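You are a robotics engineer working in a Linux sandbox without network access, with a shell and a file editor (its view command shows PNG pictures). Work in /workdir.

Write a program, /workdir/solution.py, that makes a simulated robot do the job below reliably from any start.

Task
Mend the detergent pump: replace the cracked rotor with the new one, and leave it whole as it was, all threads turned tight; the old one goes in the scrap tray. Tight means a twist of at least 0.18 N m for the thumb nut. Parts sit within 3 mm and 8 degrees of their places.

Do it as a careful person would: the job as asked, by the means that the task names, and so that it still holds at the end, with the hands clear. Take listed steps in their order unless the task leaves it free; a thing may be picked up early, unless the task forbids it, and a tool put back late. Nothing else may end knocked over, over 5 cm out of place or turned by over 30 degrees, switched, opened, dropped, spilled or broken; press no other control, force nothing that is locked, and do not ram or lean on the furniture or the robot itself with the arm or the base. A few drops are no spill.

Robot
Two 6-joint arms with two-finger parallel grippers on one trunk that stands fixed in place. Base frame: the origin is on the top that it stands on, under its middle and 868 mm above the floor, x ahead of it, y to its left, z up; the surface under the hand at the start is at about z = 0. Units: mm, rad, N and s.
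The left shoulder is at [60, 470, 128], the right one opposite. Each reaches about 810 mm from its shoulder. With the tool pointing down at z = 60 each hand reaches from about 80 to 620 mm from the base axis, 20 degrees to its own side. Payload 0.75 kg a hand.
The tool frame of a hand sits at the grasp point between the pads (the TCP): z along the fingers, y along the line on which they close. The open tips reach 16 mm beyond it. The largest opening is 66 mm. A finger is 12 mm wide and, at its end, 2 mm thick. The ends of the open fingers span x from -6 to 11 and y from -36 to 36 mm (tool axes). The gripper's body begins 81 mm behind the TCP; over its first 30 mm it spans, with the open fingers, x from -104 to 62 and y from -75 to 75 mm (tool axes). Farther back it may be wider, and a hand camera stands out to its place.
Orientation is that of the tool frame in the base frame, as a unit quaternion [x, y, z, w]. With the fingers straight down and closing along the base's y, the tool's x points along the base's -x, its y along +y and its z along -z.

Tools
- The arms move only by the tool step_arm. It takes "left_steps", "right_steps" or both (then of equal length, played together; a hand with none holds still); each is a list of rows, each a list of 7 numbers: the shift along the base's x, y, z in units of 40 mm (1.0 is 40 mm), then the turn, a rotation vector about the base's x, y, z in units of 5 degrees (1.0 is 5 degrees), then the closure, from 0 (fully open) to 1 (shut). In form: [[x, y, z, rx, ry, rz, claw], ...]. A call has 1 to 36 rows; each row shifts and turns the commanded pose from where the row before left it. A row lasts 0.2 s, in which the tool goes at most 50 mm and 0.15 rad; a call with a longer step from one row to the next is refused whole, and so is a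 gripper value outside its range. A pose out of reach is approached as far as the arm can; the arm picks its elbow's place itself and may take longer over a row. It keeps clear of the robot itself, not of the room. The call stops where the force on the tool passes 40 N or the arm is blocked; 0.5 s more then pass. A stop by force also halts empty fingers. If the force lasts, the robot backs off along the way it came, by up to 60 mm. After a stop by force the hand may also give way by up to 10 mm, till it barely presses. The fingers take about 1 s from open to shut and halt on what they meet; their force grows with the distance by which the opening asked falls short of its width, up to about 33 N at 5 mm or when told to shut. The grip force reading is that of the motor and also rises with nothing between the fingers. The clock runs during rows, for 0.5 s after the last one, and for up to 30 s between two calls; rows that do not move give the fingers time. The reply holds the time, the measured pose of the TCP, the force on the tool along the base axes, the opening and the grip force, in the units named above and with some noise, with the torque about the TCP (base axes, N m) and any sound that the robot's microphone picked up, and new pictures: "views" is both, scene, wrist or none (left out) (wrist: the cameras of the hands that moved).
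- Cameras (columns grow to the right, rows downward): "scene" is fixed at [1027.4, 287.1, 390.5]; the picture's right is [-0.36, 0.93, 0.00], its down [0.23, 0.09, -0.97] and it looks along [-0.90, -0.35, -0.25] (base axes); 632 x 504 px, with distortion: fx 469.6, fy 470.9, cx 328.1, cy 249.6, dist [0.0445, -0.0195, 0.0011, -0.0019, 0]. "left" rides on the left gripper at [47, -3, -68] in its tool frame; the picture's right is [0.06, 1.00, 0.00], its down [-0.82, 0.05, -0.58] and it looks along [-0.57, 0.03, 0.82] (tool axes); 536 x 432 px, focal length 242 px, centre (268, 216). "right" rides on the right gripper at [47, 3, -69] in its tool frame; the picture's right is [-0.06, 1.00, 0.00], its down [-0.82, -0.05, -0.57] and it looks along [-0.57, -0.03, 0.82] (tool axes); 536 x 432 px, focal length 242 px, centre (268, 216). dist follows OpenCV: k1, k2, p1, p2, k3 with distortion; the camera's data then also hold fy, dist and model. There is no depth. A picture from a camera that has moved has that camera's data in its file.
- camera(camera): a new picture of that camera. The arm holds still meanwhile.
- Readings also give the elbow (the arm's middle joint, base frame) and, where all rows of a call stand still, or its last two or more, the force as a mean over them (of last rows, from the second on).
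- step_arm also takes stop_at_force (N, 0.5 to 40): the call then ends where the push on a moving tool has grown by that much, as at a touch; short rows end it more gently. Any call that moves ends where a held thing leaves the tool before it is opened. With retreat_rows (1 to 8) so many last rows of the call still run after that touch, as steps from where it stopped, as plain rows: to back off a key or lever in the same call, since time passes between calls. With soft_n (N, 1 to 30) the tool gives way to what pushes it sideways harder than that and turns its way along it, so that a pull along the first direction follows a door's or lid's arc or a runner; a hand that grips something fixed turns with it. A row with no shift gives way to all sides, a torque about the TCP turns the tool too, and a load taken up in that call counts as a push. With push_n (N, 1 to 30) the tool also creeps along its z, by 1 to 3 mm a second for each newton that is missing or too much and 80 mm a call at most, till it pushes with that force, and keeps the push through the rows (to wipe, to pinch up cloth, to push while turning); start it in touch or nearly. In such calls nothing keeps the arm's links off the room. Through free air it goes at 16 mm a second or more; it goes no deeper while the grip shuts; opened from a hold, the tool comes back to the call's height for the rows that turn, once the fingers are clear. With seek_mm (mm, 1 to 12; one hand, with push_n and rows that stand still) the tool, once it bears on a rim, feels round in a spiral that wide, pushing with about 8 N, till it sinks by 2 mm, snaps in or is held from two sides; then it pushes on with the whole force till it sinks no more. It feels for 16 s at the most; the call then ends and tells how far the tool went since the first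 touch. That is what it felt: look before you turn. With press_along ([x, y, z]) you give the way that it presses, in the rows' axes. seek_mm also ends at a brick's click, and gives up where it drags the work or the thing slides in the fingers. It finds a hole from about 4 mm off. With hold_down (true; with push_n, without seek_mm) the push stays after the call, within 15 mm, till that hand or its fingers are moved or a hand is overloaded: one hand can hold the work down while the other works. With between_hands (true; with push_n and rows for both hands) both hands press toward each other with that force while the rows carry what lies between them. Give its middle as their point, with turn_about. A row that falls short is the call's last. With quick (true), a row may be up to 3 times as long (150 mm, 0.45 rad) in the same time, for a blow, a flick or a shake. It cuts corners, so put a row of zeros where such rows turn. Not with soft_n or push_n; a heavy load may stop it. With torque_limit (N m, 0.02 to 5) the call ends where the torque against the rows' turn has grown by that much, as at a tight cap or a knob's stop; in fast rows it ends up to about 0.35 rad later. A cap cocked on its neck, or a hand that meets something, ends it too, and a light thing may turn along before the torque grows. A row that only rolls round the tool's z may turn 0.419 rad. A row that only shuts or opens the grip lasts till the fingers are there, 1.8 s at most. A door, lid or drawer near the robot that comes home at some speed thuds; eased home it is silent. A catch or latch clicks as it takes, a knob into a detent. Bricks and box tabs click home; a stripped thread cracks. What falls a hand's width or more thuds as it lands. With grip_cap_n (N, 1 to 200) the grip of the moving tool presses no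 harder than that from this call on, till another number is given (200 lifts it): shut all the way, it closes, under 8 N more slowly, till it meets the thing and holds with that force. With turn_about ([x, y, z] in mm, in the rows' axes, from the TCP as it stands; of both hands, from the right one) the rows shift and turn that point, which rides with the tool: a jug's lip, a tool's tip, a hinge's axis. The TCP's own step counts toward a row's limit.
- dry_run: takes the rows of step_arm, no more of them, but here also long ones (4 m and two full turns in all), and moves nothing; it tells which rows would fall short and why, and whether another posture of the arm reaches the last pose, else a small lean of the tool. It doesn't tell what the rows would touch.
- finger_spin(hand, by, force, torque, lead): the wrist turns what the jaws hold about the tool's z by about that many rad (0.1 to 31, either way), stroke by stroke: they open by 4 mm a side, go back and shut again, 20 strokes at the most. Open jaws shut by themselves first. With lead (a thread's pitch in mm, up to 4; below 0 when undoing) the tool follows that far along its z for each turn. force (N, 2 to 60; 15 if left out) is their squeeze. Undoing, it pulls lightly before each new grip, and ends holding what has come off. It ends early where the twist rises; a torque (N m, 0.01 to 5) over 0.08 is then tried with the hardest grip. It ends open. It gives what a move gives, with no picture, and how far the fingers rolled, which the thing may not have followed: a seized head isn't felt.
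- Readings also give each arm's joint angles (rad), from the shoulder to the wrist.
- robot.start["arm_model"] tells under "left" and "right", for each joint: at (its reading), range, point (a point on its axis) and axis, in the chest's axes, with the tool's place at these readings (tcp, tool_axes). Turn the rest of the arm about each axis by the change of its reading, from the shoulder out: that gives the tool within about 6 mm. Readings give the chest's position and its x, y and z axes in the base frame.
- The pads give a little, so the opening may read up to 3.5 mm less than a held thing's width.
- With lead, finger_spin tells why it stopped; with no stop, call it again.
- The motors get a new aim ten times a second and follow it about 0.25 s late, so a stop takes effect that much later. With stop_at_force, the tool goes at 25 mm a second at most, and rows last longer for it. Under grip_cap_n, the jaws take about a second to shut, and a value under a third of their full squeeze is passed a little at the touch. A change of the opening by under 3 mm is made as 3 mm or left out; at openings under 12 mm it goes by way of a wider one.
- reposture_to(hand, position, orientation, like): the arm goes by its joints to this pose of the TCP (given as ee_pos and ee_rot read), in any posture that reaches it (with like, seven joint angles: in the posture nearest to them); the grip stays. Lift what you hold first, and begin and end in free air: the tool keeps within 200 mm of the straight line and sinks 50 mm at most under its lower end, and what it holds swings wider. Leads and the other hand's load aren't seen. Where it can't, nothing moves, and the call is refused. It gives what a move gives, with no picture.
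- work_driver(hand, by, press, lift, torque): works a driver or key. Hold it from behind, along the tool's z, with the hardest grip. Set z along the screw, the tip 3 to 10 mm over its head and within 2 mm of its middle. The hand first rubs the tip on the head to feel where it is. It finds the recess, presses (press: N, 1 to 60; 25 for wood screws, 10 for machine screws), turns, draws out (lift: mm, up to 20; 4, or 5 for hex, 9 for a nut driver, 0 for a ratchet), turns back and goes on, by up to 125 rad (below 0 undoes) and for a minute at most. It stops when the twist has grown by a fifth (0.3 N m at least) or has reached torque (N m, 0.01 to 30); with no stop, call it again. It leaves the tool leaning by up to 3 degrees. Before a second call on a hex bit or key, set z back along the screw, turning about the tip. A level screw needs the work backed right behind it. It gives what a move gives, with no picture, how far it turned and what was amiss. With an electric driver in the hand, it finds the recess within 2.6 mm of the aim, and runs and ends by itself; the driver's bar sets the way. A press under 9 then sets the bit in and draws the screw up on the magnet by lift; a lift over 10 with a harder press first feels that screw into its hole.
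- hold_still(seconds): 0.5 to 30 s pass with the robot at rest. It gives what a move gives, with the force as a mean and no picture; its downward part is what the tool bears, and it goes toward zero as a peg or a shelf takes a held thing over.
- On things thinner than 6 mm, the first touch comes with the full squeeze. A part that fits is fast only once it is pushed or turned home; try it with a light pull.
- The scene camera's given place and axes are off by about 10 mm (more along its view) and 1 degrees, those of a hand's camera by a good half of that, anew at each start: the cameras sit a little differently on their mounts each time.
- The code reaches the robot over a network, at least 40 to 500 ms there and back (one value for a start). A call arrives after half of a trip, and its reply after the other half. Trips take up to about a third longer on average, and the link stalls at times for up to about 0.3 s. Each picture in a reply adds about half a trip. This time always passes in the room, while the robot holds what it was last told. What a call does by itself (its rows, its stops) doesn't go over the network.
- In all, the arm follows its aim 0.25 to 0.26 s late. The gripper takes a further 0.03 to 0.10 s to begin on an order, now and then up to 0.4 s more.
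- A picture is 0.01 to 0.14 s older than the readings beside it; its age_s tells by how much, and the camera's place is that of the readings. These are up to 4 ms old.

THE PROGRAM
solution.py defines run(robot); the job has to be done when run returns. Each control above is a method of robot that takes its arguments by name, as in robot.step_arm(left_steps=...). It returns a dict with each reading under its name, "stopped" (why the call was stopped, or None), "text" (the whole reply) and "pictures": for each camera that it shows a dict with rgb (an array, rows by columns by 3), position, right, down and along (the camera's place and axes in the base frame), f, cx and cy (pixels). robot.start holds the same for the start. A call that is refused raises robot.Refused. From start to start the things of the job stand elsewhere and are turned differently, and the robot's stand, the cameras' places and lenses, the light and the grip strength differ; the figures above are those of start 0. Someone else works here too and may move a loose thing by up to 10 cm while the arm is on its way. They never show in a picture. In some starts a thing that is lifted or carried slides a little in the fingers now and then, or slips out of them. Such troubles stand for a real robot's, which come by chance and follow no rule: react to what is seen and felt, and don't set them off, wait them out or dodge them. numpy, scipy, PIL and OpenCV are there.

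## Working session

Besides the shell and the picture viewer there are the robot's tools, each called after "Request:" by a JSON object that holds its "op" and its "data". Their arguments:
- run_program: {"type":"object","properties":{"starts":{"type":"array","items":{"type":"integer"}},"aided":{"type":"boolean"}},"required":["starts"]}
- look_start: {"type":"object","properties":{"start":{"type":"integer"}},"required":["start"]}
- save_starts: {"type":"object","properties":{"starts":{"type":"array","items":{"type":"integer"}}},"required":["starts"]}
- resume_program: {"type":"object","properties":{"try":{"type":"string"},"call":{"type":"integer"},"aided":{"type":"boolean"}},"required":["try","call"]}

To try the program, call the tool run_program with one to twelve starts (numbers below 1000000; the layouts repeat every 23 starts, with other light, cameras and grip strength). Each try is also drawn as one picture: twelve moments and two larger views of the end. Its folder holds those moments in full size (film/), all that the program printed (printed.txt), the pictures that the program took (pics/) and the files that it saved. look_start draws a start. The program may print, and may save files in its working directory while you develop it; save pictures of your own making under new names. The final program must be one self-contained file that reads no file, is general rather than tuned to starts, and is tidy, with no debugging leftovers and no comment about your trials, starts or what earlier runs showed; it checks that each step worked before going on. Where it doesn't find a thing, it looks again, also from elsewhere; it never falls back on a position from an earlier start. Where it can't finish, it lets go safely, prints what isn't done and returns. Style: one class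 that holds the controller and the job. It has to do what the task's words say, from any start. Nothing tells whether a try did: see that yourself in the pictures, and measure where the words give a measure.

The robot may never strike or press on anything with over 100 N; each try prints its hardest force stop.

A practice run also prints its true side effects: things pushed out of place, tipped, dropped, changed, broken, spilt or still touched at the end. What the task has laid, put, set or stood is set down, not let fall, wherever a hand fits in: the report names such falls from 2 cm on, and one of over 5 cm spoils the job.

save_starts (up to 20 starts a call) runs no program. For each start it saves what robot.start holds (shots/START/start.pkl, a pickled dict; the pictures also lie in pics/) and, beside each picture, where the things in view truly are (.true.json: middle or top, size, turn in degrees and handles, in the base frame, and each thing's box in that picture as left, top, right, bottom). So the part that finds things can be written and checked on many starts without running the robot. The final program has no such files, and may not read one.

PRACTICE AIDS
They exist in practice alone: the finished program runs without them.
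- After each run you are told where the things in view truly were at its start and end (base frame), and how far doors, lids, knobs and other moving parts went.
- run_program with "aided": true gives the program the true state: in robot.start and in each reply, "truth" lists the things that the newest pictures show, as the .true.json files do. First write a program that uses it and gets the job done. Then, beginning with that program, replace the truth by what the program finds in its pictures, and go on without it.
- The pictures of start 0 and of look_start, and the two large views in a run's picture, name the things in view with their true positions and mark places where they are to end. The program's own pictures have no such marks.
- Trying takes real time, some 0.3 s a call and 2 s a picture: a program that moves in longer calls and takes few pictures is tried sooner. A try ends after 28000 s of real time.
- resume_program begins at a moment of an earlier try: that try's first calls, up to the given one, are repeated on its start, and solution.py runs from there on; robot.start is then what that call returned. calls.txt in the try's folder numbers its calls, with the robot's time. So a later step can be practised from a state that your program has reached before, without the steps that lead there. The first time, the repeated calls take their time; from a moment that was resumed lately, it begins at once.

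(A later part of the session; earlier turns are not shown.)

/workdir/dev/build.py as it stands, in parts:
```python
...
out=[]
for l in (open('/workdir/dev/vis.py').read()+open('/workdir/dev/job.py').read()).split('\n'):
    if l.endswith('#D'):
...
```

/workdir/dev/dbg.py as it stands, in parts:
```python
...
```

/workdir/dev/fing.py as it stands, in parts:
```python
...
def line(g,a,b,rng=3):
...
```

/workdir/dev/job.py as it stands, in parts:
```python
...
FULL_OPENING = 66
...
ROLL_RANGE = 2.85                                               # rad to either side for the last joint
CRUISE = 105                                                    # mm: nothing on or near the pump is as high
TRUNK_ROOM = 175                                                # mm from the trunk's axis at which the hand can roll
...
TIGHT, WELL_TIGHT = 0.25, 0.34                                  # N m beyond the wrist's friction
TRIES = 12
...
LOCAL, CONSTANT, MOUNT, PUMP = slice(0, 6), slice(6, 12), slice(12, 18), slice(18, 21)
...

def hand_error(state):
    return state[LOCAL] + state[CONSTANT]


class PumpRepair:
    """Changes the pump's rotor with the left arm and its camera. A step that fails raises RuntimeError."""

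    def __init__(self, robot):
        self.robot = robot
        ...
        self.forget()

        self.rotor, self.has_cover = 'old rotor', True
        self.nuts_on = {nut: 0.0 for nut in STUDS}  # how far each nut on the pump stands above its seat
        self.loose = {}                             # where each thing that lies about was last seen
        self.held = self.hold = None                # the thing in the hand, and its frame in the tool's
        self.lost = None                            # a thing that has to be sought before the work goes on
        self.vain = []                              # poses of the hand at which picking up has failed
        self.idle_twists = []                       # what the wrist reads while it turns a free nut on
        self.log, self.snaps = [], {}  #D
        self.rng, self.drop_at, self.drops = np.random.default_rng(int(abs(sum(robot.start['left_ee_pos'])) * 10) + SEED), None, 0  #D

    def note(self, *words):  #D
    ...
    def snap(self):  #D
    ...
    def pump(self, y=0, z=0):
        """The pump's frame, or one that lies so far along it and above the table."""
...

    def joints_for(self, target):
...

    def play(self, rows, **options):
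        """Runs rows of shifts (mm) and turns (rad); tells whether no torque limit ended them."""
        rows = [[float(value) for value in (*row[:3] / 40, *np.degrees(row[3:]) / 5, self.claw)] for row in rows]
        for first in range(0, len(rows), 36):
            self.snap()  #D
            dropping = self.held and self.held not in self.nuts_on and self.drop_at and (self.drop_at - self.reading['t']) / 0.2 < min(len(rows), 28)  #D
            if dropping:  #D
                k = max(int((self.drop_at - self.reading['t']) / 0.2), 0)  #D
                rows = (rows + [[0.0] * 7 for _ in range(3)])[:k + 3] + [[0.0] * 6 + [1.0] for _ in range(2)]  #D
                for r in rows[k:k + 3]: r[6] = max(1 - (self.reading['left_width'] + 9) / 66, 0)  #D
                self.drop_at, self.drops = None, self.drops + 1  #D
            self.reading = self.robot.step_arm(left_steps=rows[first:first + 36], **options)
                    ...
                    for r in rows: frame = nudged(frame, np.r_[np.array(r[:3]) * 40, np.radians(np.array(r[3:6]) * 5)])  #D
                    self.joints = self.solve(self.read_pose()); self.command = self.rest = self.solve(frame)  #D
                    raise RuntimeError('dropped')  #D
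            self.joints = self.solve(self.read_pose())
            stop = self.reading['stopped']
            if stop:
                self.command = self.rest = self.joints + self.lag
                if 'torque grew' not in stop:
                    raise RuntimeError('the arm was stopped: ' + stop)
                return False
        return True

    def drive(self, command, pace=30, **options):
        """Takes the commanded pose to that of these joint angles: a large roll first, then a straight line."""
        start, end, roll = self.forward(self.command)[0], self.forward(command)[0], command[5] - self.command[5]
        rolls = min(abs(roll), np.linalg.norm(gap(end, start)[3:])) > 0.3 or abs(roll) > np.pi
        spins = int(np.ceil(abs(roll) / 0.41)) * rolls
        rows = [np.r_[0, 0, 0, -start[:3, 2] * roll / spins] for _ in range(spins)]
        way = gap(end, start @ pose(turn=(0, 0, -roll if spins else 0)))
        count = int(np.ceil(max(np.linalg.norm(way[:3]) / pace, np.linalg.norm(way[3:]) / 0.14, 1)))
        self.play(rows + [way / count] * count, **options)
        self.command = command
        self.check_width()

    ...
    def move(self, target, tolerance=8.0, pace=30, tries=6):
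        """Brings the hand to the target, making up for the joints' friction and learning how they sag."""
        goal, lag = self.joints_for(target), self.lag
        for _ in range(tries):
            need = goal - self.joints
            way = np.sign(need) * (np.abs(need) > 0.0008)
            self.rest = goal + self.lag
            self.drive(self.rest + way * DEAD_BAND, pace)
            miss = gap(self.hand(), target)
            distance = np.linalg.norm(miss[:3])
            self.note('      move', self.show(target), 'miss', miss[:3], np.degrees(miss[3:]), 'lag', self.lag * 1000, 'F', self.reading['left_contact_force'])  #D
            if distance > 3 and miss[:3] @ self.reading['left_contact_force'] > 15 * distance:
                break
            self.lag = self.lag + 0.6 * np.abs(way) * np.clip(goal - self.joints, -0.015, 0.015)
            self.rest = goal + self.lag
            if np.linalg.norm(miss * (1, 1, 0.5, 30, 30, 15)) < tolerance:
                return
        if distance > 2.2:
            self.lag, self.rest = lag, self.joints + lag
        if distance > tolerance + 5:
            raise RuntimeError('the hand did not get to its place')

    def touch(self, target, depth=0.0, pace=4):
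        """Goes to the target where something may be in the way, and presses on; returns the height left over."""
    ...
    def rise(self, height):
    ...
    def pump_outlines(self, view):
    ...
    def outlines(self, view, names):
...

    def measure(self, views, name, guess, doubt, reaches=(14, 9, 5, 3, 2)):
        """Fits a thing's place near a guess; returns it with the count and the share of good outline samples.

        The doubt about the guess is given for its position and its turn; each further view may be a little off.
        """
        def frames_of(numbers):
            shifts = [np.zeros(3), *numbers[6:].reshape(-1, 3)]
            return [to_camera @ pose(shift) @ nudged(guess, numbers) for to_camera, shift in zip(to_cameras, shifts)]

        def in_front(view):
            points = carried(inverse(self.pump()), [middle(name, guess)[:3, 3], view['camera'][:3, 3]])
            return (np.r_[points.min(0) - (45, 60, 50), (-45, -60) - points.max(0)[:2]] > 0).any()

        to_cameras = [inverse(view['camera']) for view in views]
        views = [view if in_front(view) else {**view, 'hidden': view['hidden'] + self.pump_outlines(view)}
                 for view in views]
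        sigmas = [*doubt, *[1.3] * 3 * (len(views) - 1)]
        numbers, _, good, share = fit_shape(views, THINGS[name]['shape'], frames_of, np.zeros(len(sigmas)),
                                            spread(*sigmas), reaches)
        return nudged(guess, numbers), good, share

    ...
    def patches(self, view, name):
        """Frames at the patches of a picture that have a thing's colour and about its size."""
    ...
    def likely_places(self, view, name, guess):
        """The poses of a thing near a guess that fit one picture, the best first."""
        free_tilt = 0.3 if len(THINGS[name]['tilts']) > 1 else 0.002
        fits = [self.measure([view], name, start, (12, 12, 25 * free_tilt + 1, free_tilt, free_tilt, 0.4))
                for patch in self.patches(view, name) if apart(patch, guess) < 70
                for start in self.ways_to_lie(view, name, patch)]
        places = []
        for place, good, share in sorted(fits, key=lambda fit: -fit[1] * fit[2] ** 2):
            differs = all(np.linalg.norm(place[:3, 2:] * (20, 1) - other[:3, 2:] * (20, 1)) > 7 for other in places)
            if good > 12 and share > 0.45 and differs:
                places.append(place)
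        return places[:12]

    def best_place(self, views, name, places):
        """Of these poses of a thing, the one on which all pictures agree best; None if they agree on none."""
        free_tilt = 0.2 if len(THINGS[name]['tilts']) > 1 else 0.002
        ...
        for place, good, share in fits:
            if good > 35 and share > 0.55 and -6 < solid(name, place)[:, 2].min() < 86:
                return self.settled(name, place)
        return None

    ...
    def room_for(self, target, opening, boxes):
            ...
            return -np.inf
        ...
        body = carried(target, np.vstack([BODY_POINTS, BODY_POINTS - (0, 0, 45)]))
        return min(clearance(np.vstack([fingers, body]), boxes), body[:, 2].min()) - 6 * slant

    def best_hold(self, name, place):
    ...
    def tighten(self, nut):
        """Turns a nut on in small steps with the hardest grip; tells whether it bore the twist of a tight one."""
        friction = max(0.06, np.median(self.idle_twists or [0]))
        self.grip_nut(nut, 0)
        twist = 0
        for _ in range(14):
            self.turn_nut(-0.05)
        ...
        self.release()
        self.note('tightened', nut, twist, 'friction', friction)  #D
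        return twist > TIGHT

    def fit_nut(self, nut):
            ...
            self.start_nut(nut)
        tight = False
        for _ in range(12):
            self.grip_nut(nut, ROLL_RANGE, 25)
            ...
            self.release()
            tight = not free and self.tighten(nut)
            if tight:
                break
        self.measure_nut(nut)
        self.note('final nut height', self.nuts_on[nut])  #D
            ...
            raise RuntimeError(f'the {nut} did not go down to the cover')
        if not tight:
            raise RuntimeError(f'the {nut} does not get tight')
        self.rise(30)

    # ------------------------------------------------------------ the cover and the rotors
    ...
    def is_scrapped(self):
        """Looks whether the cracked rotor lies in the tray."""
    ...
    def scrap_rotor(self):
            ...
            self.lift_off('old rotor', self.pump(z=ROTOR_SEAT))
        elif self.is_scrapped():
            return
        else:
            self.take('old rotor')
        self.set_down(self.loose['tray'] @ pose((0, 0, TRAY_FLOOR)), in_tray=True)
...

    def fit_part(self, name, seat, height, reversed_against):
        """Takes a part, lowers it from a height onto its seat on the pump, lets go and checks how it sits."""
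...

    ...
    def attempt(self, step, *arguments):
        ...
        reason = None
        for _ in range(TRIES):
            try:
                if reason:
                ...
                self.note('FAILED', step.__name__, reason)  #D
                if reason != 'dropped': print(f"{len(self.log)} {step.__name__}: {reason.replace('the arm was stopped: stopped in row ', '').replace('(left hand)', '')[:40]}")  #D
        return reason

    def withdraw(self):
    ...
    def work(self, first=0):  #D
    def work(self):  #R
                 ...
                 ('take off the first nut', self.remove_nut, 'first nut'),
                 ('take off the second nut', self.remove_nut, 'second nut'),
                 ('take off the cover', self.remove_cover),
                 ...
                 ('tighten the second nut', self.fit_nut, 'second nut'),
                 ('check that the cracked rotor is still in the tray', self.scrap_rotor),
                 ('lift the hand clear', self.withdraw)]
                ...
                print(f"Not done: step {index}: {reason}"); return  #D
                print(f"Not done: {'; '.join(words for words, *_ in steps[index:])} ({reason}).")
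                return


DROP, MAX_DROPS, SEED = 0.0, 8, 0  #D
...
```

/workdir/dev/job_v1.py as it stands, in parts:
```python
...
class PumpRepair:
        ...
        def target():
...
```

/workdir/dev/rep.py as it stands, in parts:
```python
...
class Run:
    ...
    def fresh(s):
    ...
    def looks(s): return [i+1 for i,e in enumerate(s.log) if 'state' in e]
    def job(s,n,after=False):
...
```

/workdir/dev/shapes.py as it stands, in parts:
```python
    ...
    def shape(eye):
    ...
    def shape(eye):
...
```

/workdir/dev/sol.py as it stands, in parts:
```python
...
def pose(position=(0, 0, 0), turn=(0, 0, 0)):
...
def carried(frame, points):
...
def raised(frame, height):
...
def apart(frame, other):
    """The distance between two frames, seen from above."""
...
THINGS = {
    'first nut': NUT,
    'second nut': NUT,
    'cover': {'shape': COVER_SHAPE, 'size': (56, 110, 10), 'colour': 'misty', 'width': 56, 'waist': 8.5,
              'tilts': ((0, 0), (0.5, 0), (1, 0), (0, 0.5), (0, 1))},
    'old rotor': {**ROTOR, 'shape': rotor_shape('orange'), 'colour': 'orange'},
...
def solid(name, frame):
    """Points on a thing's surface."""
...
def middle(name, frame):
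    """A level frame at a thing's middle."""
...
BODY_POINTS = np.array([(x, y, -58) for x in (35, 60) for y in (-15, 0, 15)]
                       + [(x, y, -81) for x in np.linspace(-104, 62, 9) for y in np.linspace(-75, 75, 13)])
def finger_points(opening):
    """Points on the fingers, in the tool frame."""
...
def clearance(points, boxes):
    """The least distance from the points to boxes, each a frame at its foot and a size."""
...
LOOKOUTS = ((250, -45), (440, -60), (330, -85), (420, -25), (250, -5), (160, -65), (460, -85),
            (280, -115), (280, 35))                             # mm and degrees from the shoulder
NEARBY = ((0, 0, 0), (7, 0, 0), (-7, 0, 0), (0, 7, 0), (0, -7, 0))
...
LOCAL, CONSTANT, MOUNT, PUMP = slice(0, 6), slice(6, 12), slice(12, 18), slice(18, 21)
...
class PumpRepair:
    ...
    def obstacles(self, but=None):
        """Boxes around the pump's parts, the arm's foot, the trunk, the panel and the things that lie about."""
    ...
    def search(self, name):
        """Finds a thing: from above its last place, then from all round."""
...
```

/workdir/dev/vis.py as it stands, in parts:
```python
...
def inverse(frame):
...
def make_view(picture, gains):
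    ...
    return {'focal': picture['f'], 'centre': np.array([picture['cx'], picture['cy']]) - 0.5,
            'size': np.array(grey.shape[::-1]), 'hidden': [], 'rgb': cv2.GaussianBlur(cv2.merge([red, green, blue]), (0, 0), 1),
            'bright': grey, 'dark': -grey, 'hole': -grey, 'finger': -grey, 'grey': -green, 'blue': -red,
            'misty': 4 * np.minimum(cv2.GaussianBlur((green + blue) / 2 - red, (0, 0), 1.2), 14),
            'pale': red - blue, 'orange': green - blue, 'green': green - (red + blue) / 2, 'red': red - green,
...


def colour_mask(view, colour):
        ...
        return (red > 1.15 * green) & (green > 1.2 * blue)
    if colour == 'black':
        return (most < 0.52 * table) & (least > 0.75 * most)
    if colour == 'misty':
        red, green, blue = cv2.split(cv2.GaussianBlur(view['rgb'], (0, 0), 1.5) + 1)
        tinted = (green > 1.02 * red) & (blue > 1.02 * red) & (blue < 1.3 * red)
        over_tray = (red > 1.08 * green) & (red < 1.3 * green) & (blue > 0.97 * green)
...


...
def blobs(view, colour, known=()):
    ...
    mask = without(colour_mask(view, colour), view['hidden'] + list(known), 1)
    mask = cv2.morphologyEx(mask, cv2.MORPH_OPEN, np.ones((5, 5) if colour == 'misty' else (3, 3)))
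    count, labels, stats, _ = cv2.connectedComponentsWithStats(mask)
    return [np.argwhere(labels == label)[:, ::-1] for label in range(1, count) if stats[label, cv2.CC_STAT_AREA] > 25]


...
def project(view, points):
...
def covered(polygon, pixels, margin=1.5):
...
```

Request:
{"op": "run_program", "data": {"starts": [0], "aided": true}}

```text
start 0: the program ran to its end; ended at 54 s after 261 calls; force stops 0; side effects: none; picture: runs/021_start0/film.png
truly, at the start (base frame, mm): new rotor middle [182.0, 93.0, 14.0], turned -75.0 degrees; pump cover middle [220.0, 220.0, 69.0], turned -90.0 degrees; thumb nut middle [220.0, 262.0, 82.0], turned -90.0 degrees; thumb nut middle [220.0, 178.0, 82.0], turned -90.0 degrees; cracked rotor middle [220.0, 220.0, 64.0], turned -90.0 degrees; scrap tray top [190.0, 343.0, 4.0], turned -147.0 degrees; large wooden board middle [504.0, -413.0, 6.0], turned -90.0 degrees; belt switch middle [459.0, 385.0, 73.0], turned to 0.0 degrees (shut 0.0, open 50.0); main switch middle [459.0, 446.0, 73.0], turned to 0.0 degrees (shut 0.0, open 90.0); green wash button middle [459.0, 329.0, 68.0], slid to -0.0 (shut 0.0, open 4.0); fork middle [490.0, -271.0, 25.0], turned 68.0 degrees; red stop button middle [459.0, 287.0, 68.0], slid to -0.0 (shut 0.0, open 4.0); scrap tray middle [190.0, 343.0, 13.0], turned -147.0 degrees; fork middle [541.0, -252.0, 22.0], turned 144.0 degrees
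truly, at the end (base frame, mm): new rotor middle [182.0, 93.0, 14.0], turned -75.0 degrees; pump cover middle [220.0, 220.0, 69.0], turned -90.0 degrees; thumb nut middle [220.0, 262.0, 82.0], turned -90.0 degrees; thumb nut middle [220.0, 178.0, 82.0], turned -90.0 degrees; cracked rotor middle [220.0, 220.0, 64.0], turned -90.0 degrees; scrap tray top [190.0, 343.0, 4.0], turned -147.0 degrees; red stop button middle [459.0, 287.0, 68.0], slid to -0.0 (shut 0.0, open 4.0); large wooden board middle [504.0, -413.0, 6.0], turned -90.0 degrees; green wash button middle [459.0, 329.0, 68.0], slid to -0.0 (shut 0.0, open 4.0); scrap tray middle [190.0, 343.0, 13.0], turned -147.0 degrees; belt switch middle [459.0, 385.0, 73.0], turned to 0.0 degrees (shut 0.0, open 50.0); fork middle [490.0, -271.0, 25.0], turned 68.0 degrees; main switch middle [459.0, 446.0, 73.0], turned to 0.0 degrees (shut 0.0, open 90.0); fork middle [541.0, -252.0, 22.0], turned 144.0 degrees
truly, parts that move: belt switch turns from 0 (shut) to 50 (open) degrees: 0 at the start, 0 to 0 on the way, 0 at the end; main switch turns from 0 (shut) to 90 (open) degrees: 0 at the start, 0 to 0 on the way, 0 at the end; green wash button slides from 0 (shut) to 4 (open) mm: -0 at the start, -0 to -0 on the way, -0 at the end; red stop button slides from 0 (shut) to 4 (open) mm: -0 at the start, -0 to -0 on the way, -0 at the end
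```

```bash
cd /workdir && python3 - <<'E'
import pickle,numpy as np,re,collections
o=pickle.load(open('runs/021_start0/dry.pkl','rb'))
print(o[0][3])
c=collections.Counter(re.sub(r'-?[0-9.]+','#',x[2])[:260] for x in o)
for k,v in c.most_common(8): print(v,repr(k))
E
```

```text
['stopped', 'text', 'left hand would fall short', 'truth', 'pictures']
188 'every row is in reach'
32 "left hand would fall short: row # (row #: the arm would meet the robot's body; short by # mm and # rad; no clear posture reaches the last pose from here)"
29 "left hand would fall short: row # (row #: the arm would meet the robot's body; short by # mm and # rad; no clear posture reaches the last pose from here; it does with the tool turned by [#, #, #] rad about the base axes)"
10 "left hand would fall short: row #, # (row #: the arm would meet the robot's body; short by # mm and # rad; no clear posture reaches the last pose from here)"
1 "left hand would fall short: row # (row #: the arm would meet the robot's body; short by # mm and # rad; another posture of the arm reaches the last pose)"
```

```bash
cd /workdir/dev && python3 - <<'E'
import pickle,numpy as np,re
import matplotlib; matplotlib.use('Agg'); import matplotlib.pyplot as plt
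from rep import *
o=pickle.load(open('/workdir/runs/021_start0/dry.pkl','rb'))
R=Run('020_start9'); j=R.fresh(); j.state[:]=0; j.loose={}; j.state[PUMP]=(2000,0,0)
X=[]
for t,q,txt,_ in o:
    m=re.search(r'short by ([0-9.]+) mm',txt); s=float(m.group(1)) if m else 0
    boxes=j.obstacles()
    fingers=carried(raised(t,4),finger_points(42)); body=carried(t,np.vstack([BODY_POINTS,BODY_POINTS-(0,0,45)]))
    room=clearance(np.vstack([fingers,body]),boxes)
    X.append((*q,room,s,apart(t,j.shoulder),apart(t,pose()),t[2,3],bool(m)))
X=np.array(X,float); bad=X[:,-1]>0
fig,ax=plt.subplots(1,2,figsize=(14,6))
ax[0].scatter(X[~bad,2],np.minimum(X[~bad,6],80),c='g',s=10); ax[0].scatter(X[bad,2],np.minimum(X[bad,6],80),c='r',s=10+X[bad,7]); ax[0].set_xlabel('elbow'); ax[0].set_ylabel('room'); ax[0].grid()
ok=X[:,6]>-2
ax[1].scatter(X[~bad&ok,2],X[~bad&ok,1],c='g',s=10); ax[1].scatter(X[bad&ok,2],X[bad&ok,1],c='r',s=10+X[bad&ok,7]); ax[1].set_xlabel('elbow'); ax[1].set_ylabel('shoulder'); ax[1].grid()
plt.tight_layout(); plt.savefig('m.png',dpi=80)
np.set_printoptions(suppress=True,precision=2,linewidth=150)
print(X[bad&ok&(X[:,2]<2.7)][:,:11])
E
```

```text
Traceback (most recent call last):
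  File "<stdin>", line 2, in <module>
ModuleNotFoundError: No module named 'matplotlib'
```

View /workdir/dev/m.png

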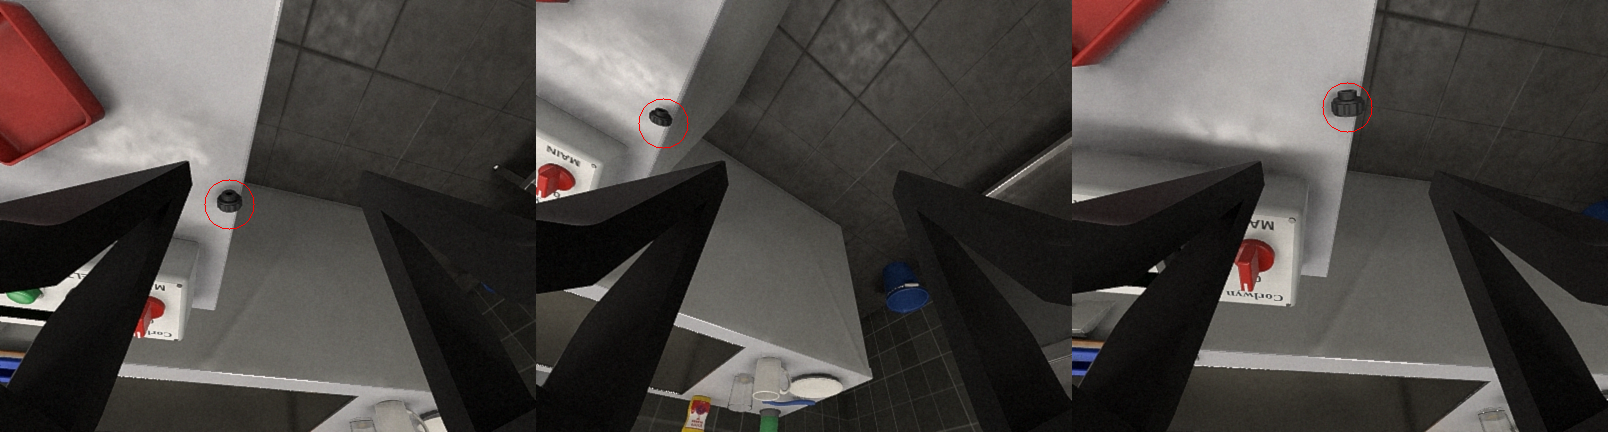

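```bash
cd /workdir/dev && python3 - <<'E'
import pickle,numpy as np,re
from rep import *
o=pickle.load(open('/workdir/runs/021_start0/dry.pkl','rb'))
R=Run('020_start9'); j=R.fresh(); j.state[:]=0; j.loose={}; j.state[PUMP]=(2000,0,0)
X=[]
for t,q,txt,_ in o:
    m=re.search(r'short by ([0-9.]+) mm',txt); s=float(m.group(1)) if m else 0
    boxes=j.obstacles()
    fingers=carried(raised(t,4),finger_points(42)); body=carried(t,np.vstack([BODY_POINTS,BODY_POINTS-(0,0,45)]))
    room=clearance(np.vstack([fingers,body]),boxes)
    X.append((*q,room,s,apart(t,j.shoulder),apart(t,pose()),t[2,3],bool(m)))
X=np.array(X,float); bad=X[:,-1]>0; ok=X[:,6]>-2
np.set_printoptions(suppress=True,precision=2,linewidth=150)
for a in np.arange(2.2,3.05,0.05):
    s=ok&(X[:,2]>=a)&(X[:,2]<a+0.05); print(round(a,2),(s&~bad).sum(),(s&bad).sum(),end=' | ')
print(); print(X[bad&ok&(X[:,2]<2.72)][:,:11])
E
```

```text
2.2 8 0 | 2.25 9 0 | 2.3 6 0 | 2.35 11 0 | 2.4 19 0 | 2.45 4 3 | 2.5 12 1 | 2.55 13 1 | 2.6 4 3 | 2.65 8 2 | 2.7 3 1 | 2.75 1 2 | 2.8 0 0 | 2.85 0 0 | 2.9 0 0 | 2.95 0 0 | 3.0 0 0 | 
[[  0.46  -0.24   2.67  -0.37   0.86   2.2   34.49   5.   170.38 501.93  15.  ]
 [ -0.05  -0.09   2.45   0.01   1.44   0.01  34.27  22.   121.07 508.03  60.  ]
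 [  1.62  -0.38   2.58  -0.09   1.23  -0.25  16.89  13.   130.82 346.76  60.  ]
 [  1.63  -0.05   2.66  -0.62   1.05  -0.51   8.2   15.   162.22 370.03  15.  ]
 [  1.31  -0.46   2.64  -0.33   1.07   2.03  10.     4.   160.44 372.8   60.  ]
 [  0.43  -0.2    2.63  -0.23   0.96  -0.52  11.62  27.   152.26 488.39  15.  ]
 [  2.02  -0.1    2.61  -0.5    0.99  -0.62  38.68   8.   171.6  305.45  15.  ]
 [  0.53  -0.21   2.5    0.08   1.34   0.12  27.51  13.   128.2  424.82  60.  ]
 [ -0.35  -0.07   2.51   0.32   1.43  -2.85   0.88  45.   124.1  483.67  60.  ]
 [  1.53  -0.1    2.47   0.25   1.4    0.28  33.98  32.   134.75 342.66  60.  ]]
```

```bash
cd /workdir/dev && python3 - <<'E'
import pickle,numpy as np,re
from rep import *
o=pickle.load(open('/workdir/runs/021_start0/dry.pkl','rb'))
R=Run('020_start9'); j=R.fresh(); j.state[:]=0; j.loose={}; j.state[PUMP]=(2000,0,0)
X=[]
for t,q,txt,_ in o:
    m=re.search(r'short by ([0-9.]+) mm',txt); s=float(m.group(1)) if m else 0
    boxes=j.obstacles()
    fingers=carried(raised(t,4),finger_points(42)); body=carried(t,np.vstack([BODY_POINTS,BODY_POINTS-(0,0,45)]))
    room=clearance(np.vstack([fingers,body]),boxes)
    d=lambda p:np.linalg.norm(p[:,:2]-j.shoulder[:2,3],axis=1).min()
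    wrist=carried(t,[(0,0,-200)])
    X.append((q[2],room,s,apart(t,j.shoulder),apart(t,pose()),t[2,3],d(body),d(wrist),np.linalg.norm(body-j.pivots[1],axis=1).min(),bool(m)))
X=np.array(X,float); bad=X[:,-1]>0; ok=(X[:,1]>-2)
np.set_printoptions(suppress=True,precision=2,linewidth=150)
Y=X[ok&(X[:,6]<125)]; print(Y[np.argsort(Y[:,6])]); print((bad&ok&(X[:,6]>=125)).sum(), j.pivots[:2])
E
```

```text
[[  2.52   8.93   0.   130.07 376.81 130.    32.8  130.07  89.06   0.  ]
 [  2.52   9.14   0.   116.35 359.73 130.    37.7  143.54  99.28   0.  ]
 [  2.51   0.24   0.   121.53 427.87 130.    40.41 151.01 102.46   0.  ]
 [  2.55   9.14   0.   117.01 523.34 130.    42.32 117.01  92.99   0.  ]
 [  2.52  10.09   0.   121.44 353.8  130.    43.72 146.29 100.6    0.  ]
 [  2.51   1.22   0.    85.24 388.7  130.    44.95 167.49  99.69   0.  ]
 [  2.38  27.5    0.   159.06 415.94 130.    54.12 202.01 122.52   0.  ]
 [  2.51   0.88  45.   124.1  483.67  60.    58.4  232.83  85.56   1.  ]
 [  2.35  38.17   0.   163.38 458.3  130.    58.42 212.44 124.48   0.  ]
 [  2.73   4.5    7.   214.42 493.69  15.    59.75 162.83  64.23   1.  ]
 [  2.74   6.71   0.   214.76 267.19 130.    63.53 106.87  79.49   0.  ]
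 [  2.77  -1.76  59.   143.48 502.51  15.    65.56 159.62  67.49   1.  ]
 [  2.56  10.23   0.   189.32 561.51  60.    65.74 189.32  66.98   0.  ]
 [  2.7   -1.26   0.   138.48 427.28  60.    70.5  138.48  71.65   0.  ]
 [  2.76  11.67  20.   178.56 295.38  15.    72.45 153.13  73.31   1.  ]
 [  2.63  11.62  27.   152.26 488.39  15.    73.53 194.1   75.58   1.  ]
 [  2.38  37.22   0.   168.   536.82 130.    73.99 202.25 129.34   0.  ]
 [  2.51  21.17   0.   243.08 601.39 130.    76.17 169.    95.87   0.  ]
 [  2.35  22.51   0.   203.95 474.02 130.    76.58 203.95 112.78   0.  ]
 [  2.31  47.78   0.   150.89 368.61 130.    76.8  243.25 146.89   0.  ]
 [  2.59   5.44   0.   179.64 431.63 130.    77.01 154.34  80.82   0.  ]
 [  2.57  21.4    0.   235.41 303.89 130.    77.14 160.22  85.8    0.  ]
 [  2.57  22.61   0.   186.04 344.04  60.    77.76 186.04  78.8    0.  ]
 [  2.49  23.8    0.   156.1  548.56 130.    78.49 156.08 108.01   0.  ]
 [  2.45  23.85   0.   228.84 510.74 130.    78.79 174.38 104.05   0.  ]
 [  2.59   6.99   0.   256.19 419.51 130.    80.32 151.56  88.68   0.  ]
 [  2.7   21.23   0.   245.12 292.42  60.    80.51 157.38  80.86   0.  ]
 [  2.59  23.76   0.   257.65 492.15 130.    81.69 153.37  89.92   0.  ]
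 [  2.42  30.34   0.   177.75 545.6  130.    83.54 177.75 117.62   0.  ]
 [  2.58  16.89  13.   130.82 346.76  60.    84.24 186.36  88.2    1.  ]
 [  2.64  10.     4.   160.44 372.8   60.    85.04 166.51  86.13   1.  ]
 [  2.66  25.8    0.   173.89 346.9   60.    86.22 161.32  86.28   0.  ]
 [  2.66   8.2   15.   162.22 370.03  15.    87.17 197.1   88.13   1.  ]
 [  2.44  37.89   0.   162.66 560.62 130.    87.28 194.86 124.56   0.  ]
 [  2.75  -1.99   0.   230.29 341.11  15.    89.43 168.89 109.06   0.  ]
 [  2.63  22.21   0.   242.85 550.5   60.    89.84 181.57  90.16   0.  ]
 [  2.71  29.9    0.   166.06 307.98  15.    90.05 166.06  90.96   0.  ]
 [  2.69  26.96   0.   265.56 629.17  60.    91.57 171.52  97.14   0.  ]
 [  2.64  16.62   0.   226.36 253.75  60.    92.14 176.52  92.45   0.  ]
 [  2.63  35.66   0.   214.34 260.1   60.    92.15 171.6   98.17   0.  ]
 [  2.52  31.92   0.   153.07 527.58  60.    94.83 205.63  98.74   0.  ]
 [  2.67  34.49   5.   170.38 501.93  15.    95.34 182.58  97.32   1.  ]
 [  2.61  38.68   8.   171.6  305.45  15.    95.54 206.05  96.34   1.  ]
 [  2.57  36.88   0.   245.61 232.08  60.    95.68 190.74  98.05   0.  ]
 [  2.25  63.95   0.   165.94 510.97 130.    96.4  261.12 158.02   0.  ]
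 [  2.68  30.     0.   237.03 540.37  15.    96.61 179.25  99.44   0.  ]
 [  2.38  46.11   0.   239.11 294.95 130.    96.73 200.34 113.43   0.  ]
 [  2.44  42.09   0.   172.99 301.08 130.    97.18 177.33 124.55   0.  ]
 [  2.47  33.98  32.   134.75 342.66  60.    99.47 238.74 105.06   1.  ]
 [  2.5   27.51  13.   128.2  424.82  60.   100.47 221.95 101.12   1.  ]
 [  2.43  49.36   0.   179.33 508.6  130.   103.63 183.78 129.8    0.  ]
 [  2.67  42.08   0.   199.15 477.93  15.   106.11 182.65 106.39   0.  ]
 [  2.57  50.6    0.   221.43 269.11  60.   106.18 189.91 111.44   0.  ]
 [  2.73  41.5    0.   246.74 252.06  15.   106.49 170.63 113.13   0.  ]
 [  2.35  51.82   0.   202.55 530.87 130.   107.38 202.55 135.6    0.  ]
 [  2.43  34.21   0.   184.66 395.35 130.   107.9  195.96 128.82   0.  ]
 [  2.47  36.99   0.   162.1  534.    15.   108.06 251.16 108.64   0.  ]
 [  2.44  34.5    0.   245.22 563.17 130.   108.13 194.69 114.95   0.  ]
 [  2.44  41.83   0.   184.83 289.1  130.   108.61 209.16 128.49   0.  ]
 [  2.63  42.23   0.   191.94 327.48  15.   108.72 191.94 109.48   0.  ]
 [  2.45  34.27  22.   121.07 508.03  60.   109.23 243.66 110.18   1.  ]
 [  2.58  47.96   0.   199.19 571.95  60.   110.96 186.26 111.15   0.  ]
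 [  2.3   54.94   0.   181.27 411.86 130.   111.29 244.   151.37   0.  ]
 [  2.51  56.1    0.   194.3  567.34  15.   112.07 230.13 113.42   0.  ]
 [  2.55  39.08   0.   236.68 380.7   60.   115.55 197.72 120.41   0.  ]
 [  2.66  23.17   0.   206.81 273.4   15.   115.99 191.7  116.68   0.  ]
 [  2.55  41.84   0.   190.96 463.12  60.   119.25 190.96 119.94   0.  ]
 [  2.31  62.46   0.   202.06 485.24 130.   120.52 226.7  155.03   0.  ]
 [  2.43  62.8    0.   236.67 239.15 130.   122.15 183.97 148.36   0.  ]
 [  2.66  26.2    0.   227.6  392.07  15.   122.27 197.46 126.64   0.  ]
 [  2.37  55.38   0.   170.92 512.06  60.   124.5  267.36 129.01   0.  ]
 [  2.43  50.48   0.   200.5  424.08  60.   124.81 254.28 132.43   0.  ]]
0 [[ 60.1 470.1  80.2]
 [ 60.1 470.1 128.2]]
```

```bash
cd /workdir && cp dev/job.py dev/job_v3.py && cp dev/vis.py dev/vis_v3.py && python3 - <<'E'
import re
v=open('dev/vis.py').read()
old="""    mask = cv2.morphologyEx(mask, cv2.MORPH_OPEN, np.ones((5, 5) if colour == 'misty' else (3, 3)))
"""
new="""    if colour == 'black':
        floor = cv2.morphologyEx(colour_mask(view, 'dim').astype(np.uint8), cv2.MORPH_CLOSE, np.ones((5, 5)))
        mask &= 1 - cv2.morphologyEx(floor, cv2.MORPH_OPEN, cv2.getStructuringElement(cv2.MORPH_ELLIPSE, (65, 65)))
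    mask = cv2.morphologyEx(mask, cv2.MORPH_OPEN, np.ones((5, 5) if colour == 'misty' else (3, 3)))
"""
assert old in v; v=v.replace(old,new)
old="""    if colour == 'black':
        return (most < 0.52 * table) & (least > 0.75 * most)
"""
new="""    if colour in ('black', 'dim'):
        return (most < (0.52 if colour == 'black' else 0.62) * table) & (least > 0.75 * most)
"""
assert old in v; v=v.replace(old,new)
open('dev/vis.py','w').write(v)
E
cat > dev/v20.py <<'E'
from rep import *
import sys
tot=0;hit=0;seen=0;miss=[]
for run,a,b in [('020_start11',183,260),('020_start9',187,800),('020_start19',116,600),('020_start4',0,2000),('020_start5',0,2000),('020_start13',0,2000)]:
    R=Run(run)
    for n in R.looks():
        if not a<=n<=b: continue
        e=R.log[n-1]
        if e['left_ee_pos'][2]<125 or e['held'] or n<20: continue
        j,v=R.job(n,True); j.loose={k:p for k,p in j.loose.items() if 'nut' not in k}
        ps=j.patches(v,'second nut'); tot+=len(ps)
        for t in e['truth']:
            if t['name']=='thumb nut' and 'centre' in t and t['centre'][2]<30:
                c=carried(inverse(v['camera']),[t['centre']]); px=project(v,c)
                if c[0,2]>0 and (px>20).all() and (px<v['size']-20).all() and not any(covered(p,px,12)[0] for p in v['hidden']+j.pump_outlines(v)):
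                    seen+=1
                    if any(apart(p,pose(t['centre']))<35 for p in ps): hit+=1
                    else: miss.append((run[4:],n))
print('patches',tot,'seen',seen,'hit',hit,miss)
E
cd dev && python3 v20.py && python3 build.py && python3 v20.py
```

```text
patches 1241 seen 323 hit 314 [('start11', 196), ('start11', 200), ('start11', 224), ('start11', 232), ('start11', 248), ('start11', 250), ('start11', 258), ('start9', 779), ('start5', 202)]
patches 1273 seen 323 hit 320 [('start11', 200), ('start9', 779), ('start5', 202)]
```

```bash
cd /workdir && python3 - <<'E'
s=open('dev/job.py').read()
def rep(old,new):
    global s
    assert s.count(old)==1,(s.count(old),old)
    s=s.replace(old,new)

# rows -> steps
rep("""    def play(self, rows, **options):
        \"\"\"Runs rows of shifts (mm) and turns (rad); tells whether no torque limit ended them.\"\"\"
        rows = [[float(value) for value in (*row[:3] / 40, *np.degrees(row[3:]) / 5, self.claw)] for row in rows]
""","""    def play(self, rows, **options):
        \"\"\"Runs rows of shifts (mm) and turns (rad); tells whether no torque limit ended them.\"\"\"
        rows = as_steps(rows, self.claw)
""")
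rep("""def hand_error(state):
    return state[LOCAL] + state[CONSTANT]
""","""def hand_error(state):
    return state[LOCAL] + state[CONSTANT]


def as_steps(rows, claw):
    \"\"\"Rows of shifts (mm) and turns (rad) in the robot's units.\"\"\"
    return [[float(value) for value in (*row[:3] / 40, *np.degrees(row[3:]) / 5, claw)] for row in rows]
""")
rep("""    def drive(self, command, pace=30, **options):
        \"\"\"Takes the commanded pose to that of these joint angles: a large roll first, then a straight line.\"\"\"
        start""","""    def rows_to(self, command, pace):
        \"\"\"Rows that take the commanded pose to that of these joint angles: a large roll first, then a line.\"\"\"
        start""")
rep("""        self.play(rows + [way / count] * count, **options)
        self.command = command
""","""        return rows + [way / count] * count

    def meets_itself(self, target, opening):
        \"\"\"Whether the robot's own body keeps the folded arm from a target.\"\"\"
        command = self.joints_for(target) + self.lag
        if command[2] < FOLDED or (np.hypot(*target[2, :2]) < 0.2 and apart(target, self.shoulder) > 185):
            return False
        steps = as_steps(self.rows_to(command, 150), 1 - opening / FULL_OPENING)[:36]
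        self.snap()  #D
        self.log.append(dict({k: v for k, v in self.log[-1].items() if k.startswith('left') or k in ('t', 'truth')}, extra=[], options={}, stopped=None, rows=0))  #D
        return f' {len(steps)} (row' in self.robot.dry_run(left_steps=steps)['text']

    def drive(self, command, pace=30, **options):
        self.play(self.rows_to(command, pace), **options)
        self.command = command
""")
rep("""CRUISE = 105  ""","""FOLDED = 2.4                                                    # rad of the elbow from which the hand nears the arm
CRUISE = 105  """)
rep("""        return min(clearance(np.vstack([fingers, body]), boxes), body[:, 2].min()) - 6 * slant
""","""        room = min(clearance(np.vstack([fingers, body]), boxes), body[:, 2].min()) - 6 * slant
        return -np.inf if room > -2 and self.meets_itself(target, opening) else room
""")
# re-sync
rep("""            if distance > 3 and miss[:3] @ self.reading['left_contact_force'] > 15 * distance:
                break
""","""            blocked = distance > 3 and miss[:3] @ self.reading['left_contact_force'] > 15 * distance
            if blocked:
                break
""")
rep("""            self.lag, self.rest = lag, self.joints + lag
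        if distance > tolerance + 5:
""","""            self.lag, self.rest = lag, self.joints + lag
        if distance > 5 and not blocked:
            self.command = self.rest    # the robot drops the part of a command that it can't follow
        if distance > tolerance + 5:
""")
# the other nut
rep("""        views = [view if in_front(view) else {**view, 'hidden': view['hidden'] + self.pump_outlines(view)}
                 for view in views]
""","""        views = [{**view, 'hidden': view['hidden'] + ([] if in_front(view) else self.pump_outlines(view))
                  + self.outlines(view, self.twins(name))} for view in views]
""")
rep("""    def measure(self, views""","""    def twins(self, name):
        \"\"\"The other loose things that look just like this one.\"\"\"
        return [other for other in self.loose if other != name and THINGS[other] is THINGS[name]]

    def is_twin(self, name, place):
        return any(apart(middle(name, place), middle(name, self.loose[other])) < 14 for other in self.twins(name))

    def measure(self, views""")
rep("""            if good > 12 and share > 0.45 and differs:
""","""            if good > 12 and share > 0.45 and differs and not self.is_twin(name, place):
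""")
rep("""            if good > 35 and share > 0.55 and -6 < solid(name, place)[:, 2].min() < 86:
""","""            if good > 35 and share > 0.55 and -6 < solid(name, place)[:, 2].min() < 86 and not self.is_twin(name, place):
""")
# scrap
rep("""        elif self.is_scrapped():
            return
        else:
""","""        elif self.failures > 4 and self.is_scrapped():
            return
        else:
""")
rep("""    def fit_part(self""","""    def check_tray(self):
        if not self.is_scrapped():
            self.scrap_rotor()

    def fit_part(self""")
rep("""still in the tray', self.scrap_rotor)""","""still in the tray', self.check_tray)""")
rep("""        for _ in range(TRIES):
            try:""","""        for self.failures in range(TRIES):
            try:""")
rep("""        self.idle_twists = []  ""","""        self.failures = 0                           # of the present step
        self.idle_twists = []  """)
open('dev/job.py','w').write(s)
E
python3 dev/build.py; grep -n "def remeasure" -A14 dev/job.py | head -20
```

```text
552:    def remeasure(self, view, name):
553-        """Tells whether a loose thing is still about where it was, and notes its place."""
554-        guess, slant = self.loose[name], np.hypot(*self.hand()[2, :2])
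555-        free_tilt = 0.002 if tilt(guess) < 0.02 else 0.04
556-        doubt = (7, 7, 1 + 5 * slant, free_tilt, free_tilt, 0.15)
557-        place, good, share = max((self.measure([view], name, pose(shift) @ guess, doubt) for shift in NEARBY),
558-                                 key=lambda fit: fit[1] * fit[2])
559-        self.note('    remeasure', name, self.show(place), good, share)  #D
560-        if good < 18 or share < 0.55 - 0.2 * slant:
561-            return False
562-        self.loose[name] = place
563-        return True
564-
565-    def patches(self, view, name):
566-        """Frames at the patches of a picture that have a thing's colour and about its size."""
```

```bash
cd /workdir && python3 - <<'E'
s=open('dev/job.py').read()
def rep(old,new):
    global s
    assert s.count(old)==1,(s.count(old),old)
    s=s.replace(old,new)
rep("""        for self.failures in range(TRIES):
            try:""","""        for failures in range(TRIES):
            self.failures = failures
            try:""")
rep("""            if good > 35 and share > 0.55 and -6 < solid(name, place)[:, 2].min() < 86 and not self.is_twin(name, place):
""","""            plausible = -6 < solid(name, place)[:, 2].min() < 86 and not self.is_twin(name, place)
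            if good > 35 and share > 0.55 and plausible:
""")
rep("""        self.note('tightened', nut, twist, 'friction', friction)  #D
        return twist > TIGHT
""","""        self.note('tightened', nut, twist, 'friction', friction)  #D
        return twist
""")
rep("""tells whether it bore the twist of a tight one.""","""returns the twist that it bore.""")
rep("""        tight = False
        for _ in range(12):""","""        twist = 0
        for _ in range(12):""")
rep("""            tight = not free and self.tighten(nut)
            if tight:
                break
""","""            twist = 0 if free else self.tighten(nut)
            if twist > TIGHT:
                break
""")
rep("""        if not tight:
            raise RuntimeError(f'the {nut} does not get tight')
        self.rise(30)
""","""        if twist <= TIGHT:
            raise RuntimeError(f'the {nut} does not get tight')
        self.rise(30)
        print(f'The {nut} is tight at {twist:.2f} N m.')
""")
rep("""                print(f"Not done: {'; '.join(words for words, *_ in steps[index:])} ({reason}).")
                return
""","""                print(f"Not done: {'; '.join(words for words, *_ in steps[index:])} ({reason}).")
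                return
        print('The pump is mended, and the cracked rotor lies in the tray.')
""")
rep("""                if reason != 'dropped': print(f"{len(self.log)} {step.__name__}: {reason.replace('the arm was stopped: stopped in row ', '').replace('(left hand)', '')[:40]}")  #D
""","""                if reason != 'dropped': print(f"{len(self.log)} {step.__name__}: {reason.replace('the arm was stopped: stopped in row ', '').replace('(left hand)', '')[:40]}")  #D
                print(f'A try failed: {reason}')  #R
""")
open('dev/job.py','w').write(s)
v=open('dev/vis.py').read()
v='''"""Replaces the cracked rotor of a detergent pump.

The left arm does the work. Its camera finds each part by fitting the part's outline to the picture, and the pump's
outline in each picture tells where the hand truly is. A part that has slipped or been moved is sought and taken again.
"""
'''+v
v=v.replace("""            'size': np.array(grey.shape[::-1]), 'hidden': [], 'rgb': cv2.GaussianBlur(cv2.merge([red, green, blue]), (0, 0), 1),
""","""            'size': np.array(grey.shape[::-1]), 'hidden': [],
            'rgb': cv2.GaussianBlur(cv2.merge([red, green, blue]), (0, 0), 1),
""")
open('dev/vis.py','w').write(v)
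E
python3 dev/build.py final && awk 'length>120{print FILENAME": "FNR": "length}' solution.py; wc -l solution.py; python3 -m pyflakes solution.py; python3 -m pycodestyle --max-line-length=120 solution.py | head; grep -n "note\|snap\|log\b\|truth\|DROP\|pickle\|open(" solution.py; python3 -c "import solution"; tail -75 solution.py
```

```text
1565 solution.py
876:        """Tells whether a loose thing is still about where it was, and notes its place."""

    # ------------------------------------------------------------ the job

    def clear_hand(self):
        """Lifts the hand clear, and sets down what it still holds."""
        if self.held in self.nuts_on:
            self.release()
        elif self.held and not self.holds():
            self.lose(self.held, self.hand() @ self.hold)
            self.release()
        elif not self.held and self.claw == 1:
            self.set_fingers(min(self.reading['left_width'] + 14, FULL_OPENING))
        self.rise(self.cruise_level(self.hand()) + 10 - self.hand()[2, 3])
        if self.held:
            self.set_down(self.free_spot(self.held))

    def give_up(self):
        """Empties the hand, if need be by lowering what it holds onto whatever is below, and lifts it clear."""
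        try:
            self.clear_hand()
        except (RuntimeError, self.robot.Refused):
            with suppress(RuntimeError, self.robot.Refused):
                for _ in range(30 if self.held else 0):
                    if self.touch(raised(self.hand(), -8)) > 5:
                        break
            with suppress(RuntimeError, self.robot.Refused):
                if self.held:
                    self.release()
                self.rise(40)

    def attempt(self, step, *arguments):
        """Runs a step till it works; returns None then, else why it failed the last time."""
        reason = None
        for failures in range(TRIES):
            self.failures = failures
            try:
                if reason:
                    self.clear_hand()
                if self.lost:
                    self.find_lost()
                step(*arguments)
                return None
            except (RuntimeError, self.robot.Refused) as error:
                reason = str(error)
                print(f'A try failed: {reason}')
        return reason

    def withdraw(self):
        self.travel(self.viewpoint(self.pump(), 220))

    def work(self):
        steps = [('find the pump', self.survey),
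                 ('find the tray', self.locate, 'tray'),
                 ('find the new rotor', self.locate, 'new rotor'),
                 ('take off the first nut', self.remove_nut, 'first nut'),
                 ('take off the second nut', self.remove_nut, 'second nut'),
                 ('take off the cover', self.remove_cover),
                 ('put the cracked rotor in the tray', self.scrap_rotor),
                 ('fit the new rotor', self.fit_rotor),
                 ('fit the cover', self.fit_cover),
                 ('tighten the first nut', self.fit_nut, 'first nut'),
                 ('tighten the second nut', self.fit_nut, 'second nut'),
                 ('check that the cracked rotor is still in the tray', self.check_tray),
                 ('lift the hand clear', self.withdraw)]
        for index, (_, *step) in enumerate(steps):
            reason = self.attempt(*step)
            if reason:
                self.give_up()
                print(f"Not done: {'; '.join(words for words, *_ in steps[index:])} ({reason}).")
                return
        print('The pump is mended, and the cracked rotor lies in the tray.')


def run(robot):
    PumpRepair(robot).work()
python3.13: No module named pyflakes
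python3.13: No module named pycodestyle
```

```bash
cd /workdir && python3 - <<'E'
s=open('dev/job.py').read()
s=s.replace("""raise RuntimeError('the arm was stopped: ' + stop)""","""raise RuntimeError(stop.split(';')[0])""")
if not s.endswith('\n'): s+='\n'
open('dev/job.py','w').write(s)
E
python3 dev/build.py && python3 dev/build.py final && tail -c 60 solution.py | od -c | tail -3
```

```text
0000040               P   u   m   p   R   e   p   a   i   r   (   r   o
0000060   b   o   t   )   .   w   o   r   k   (   )  \n
0000074
```

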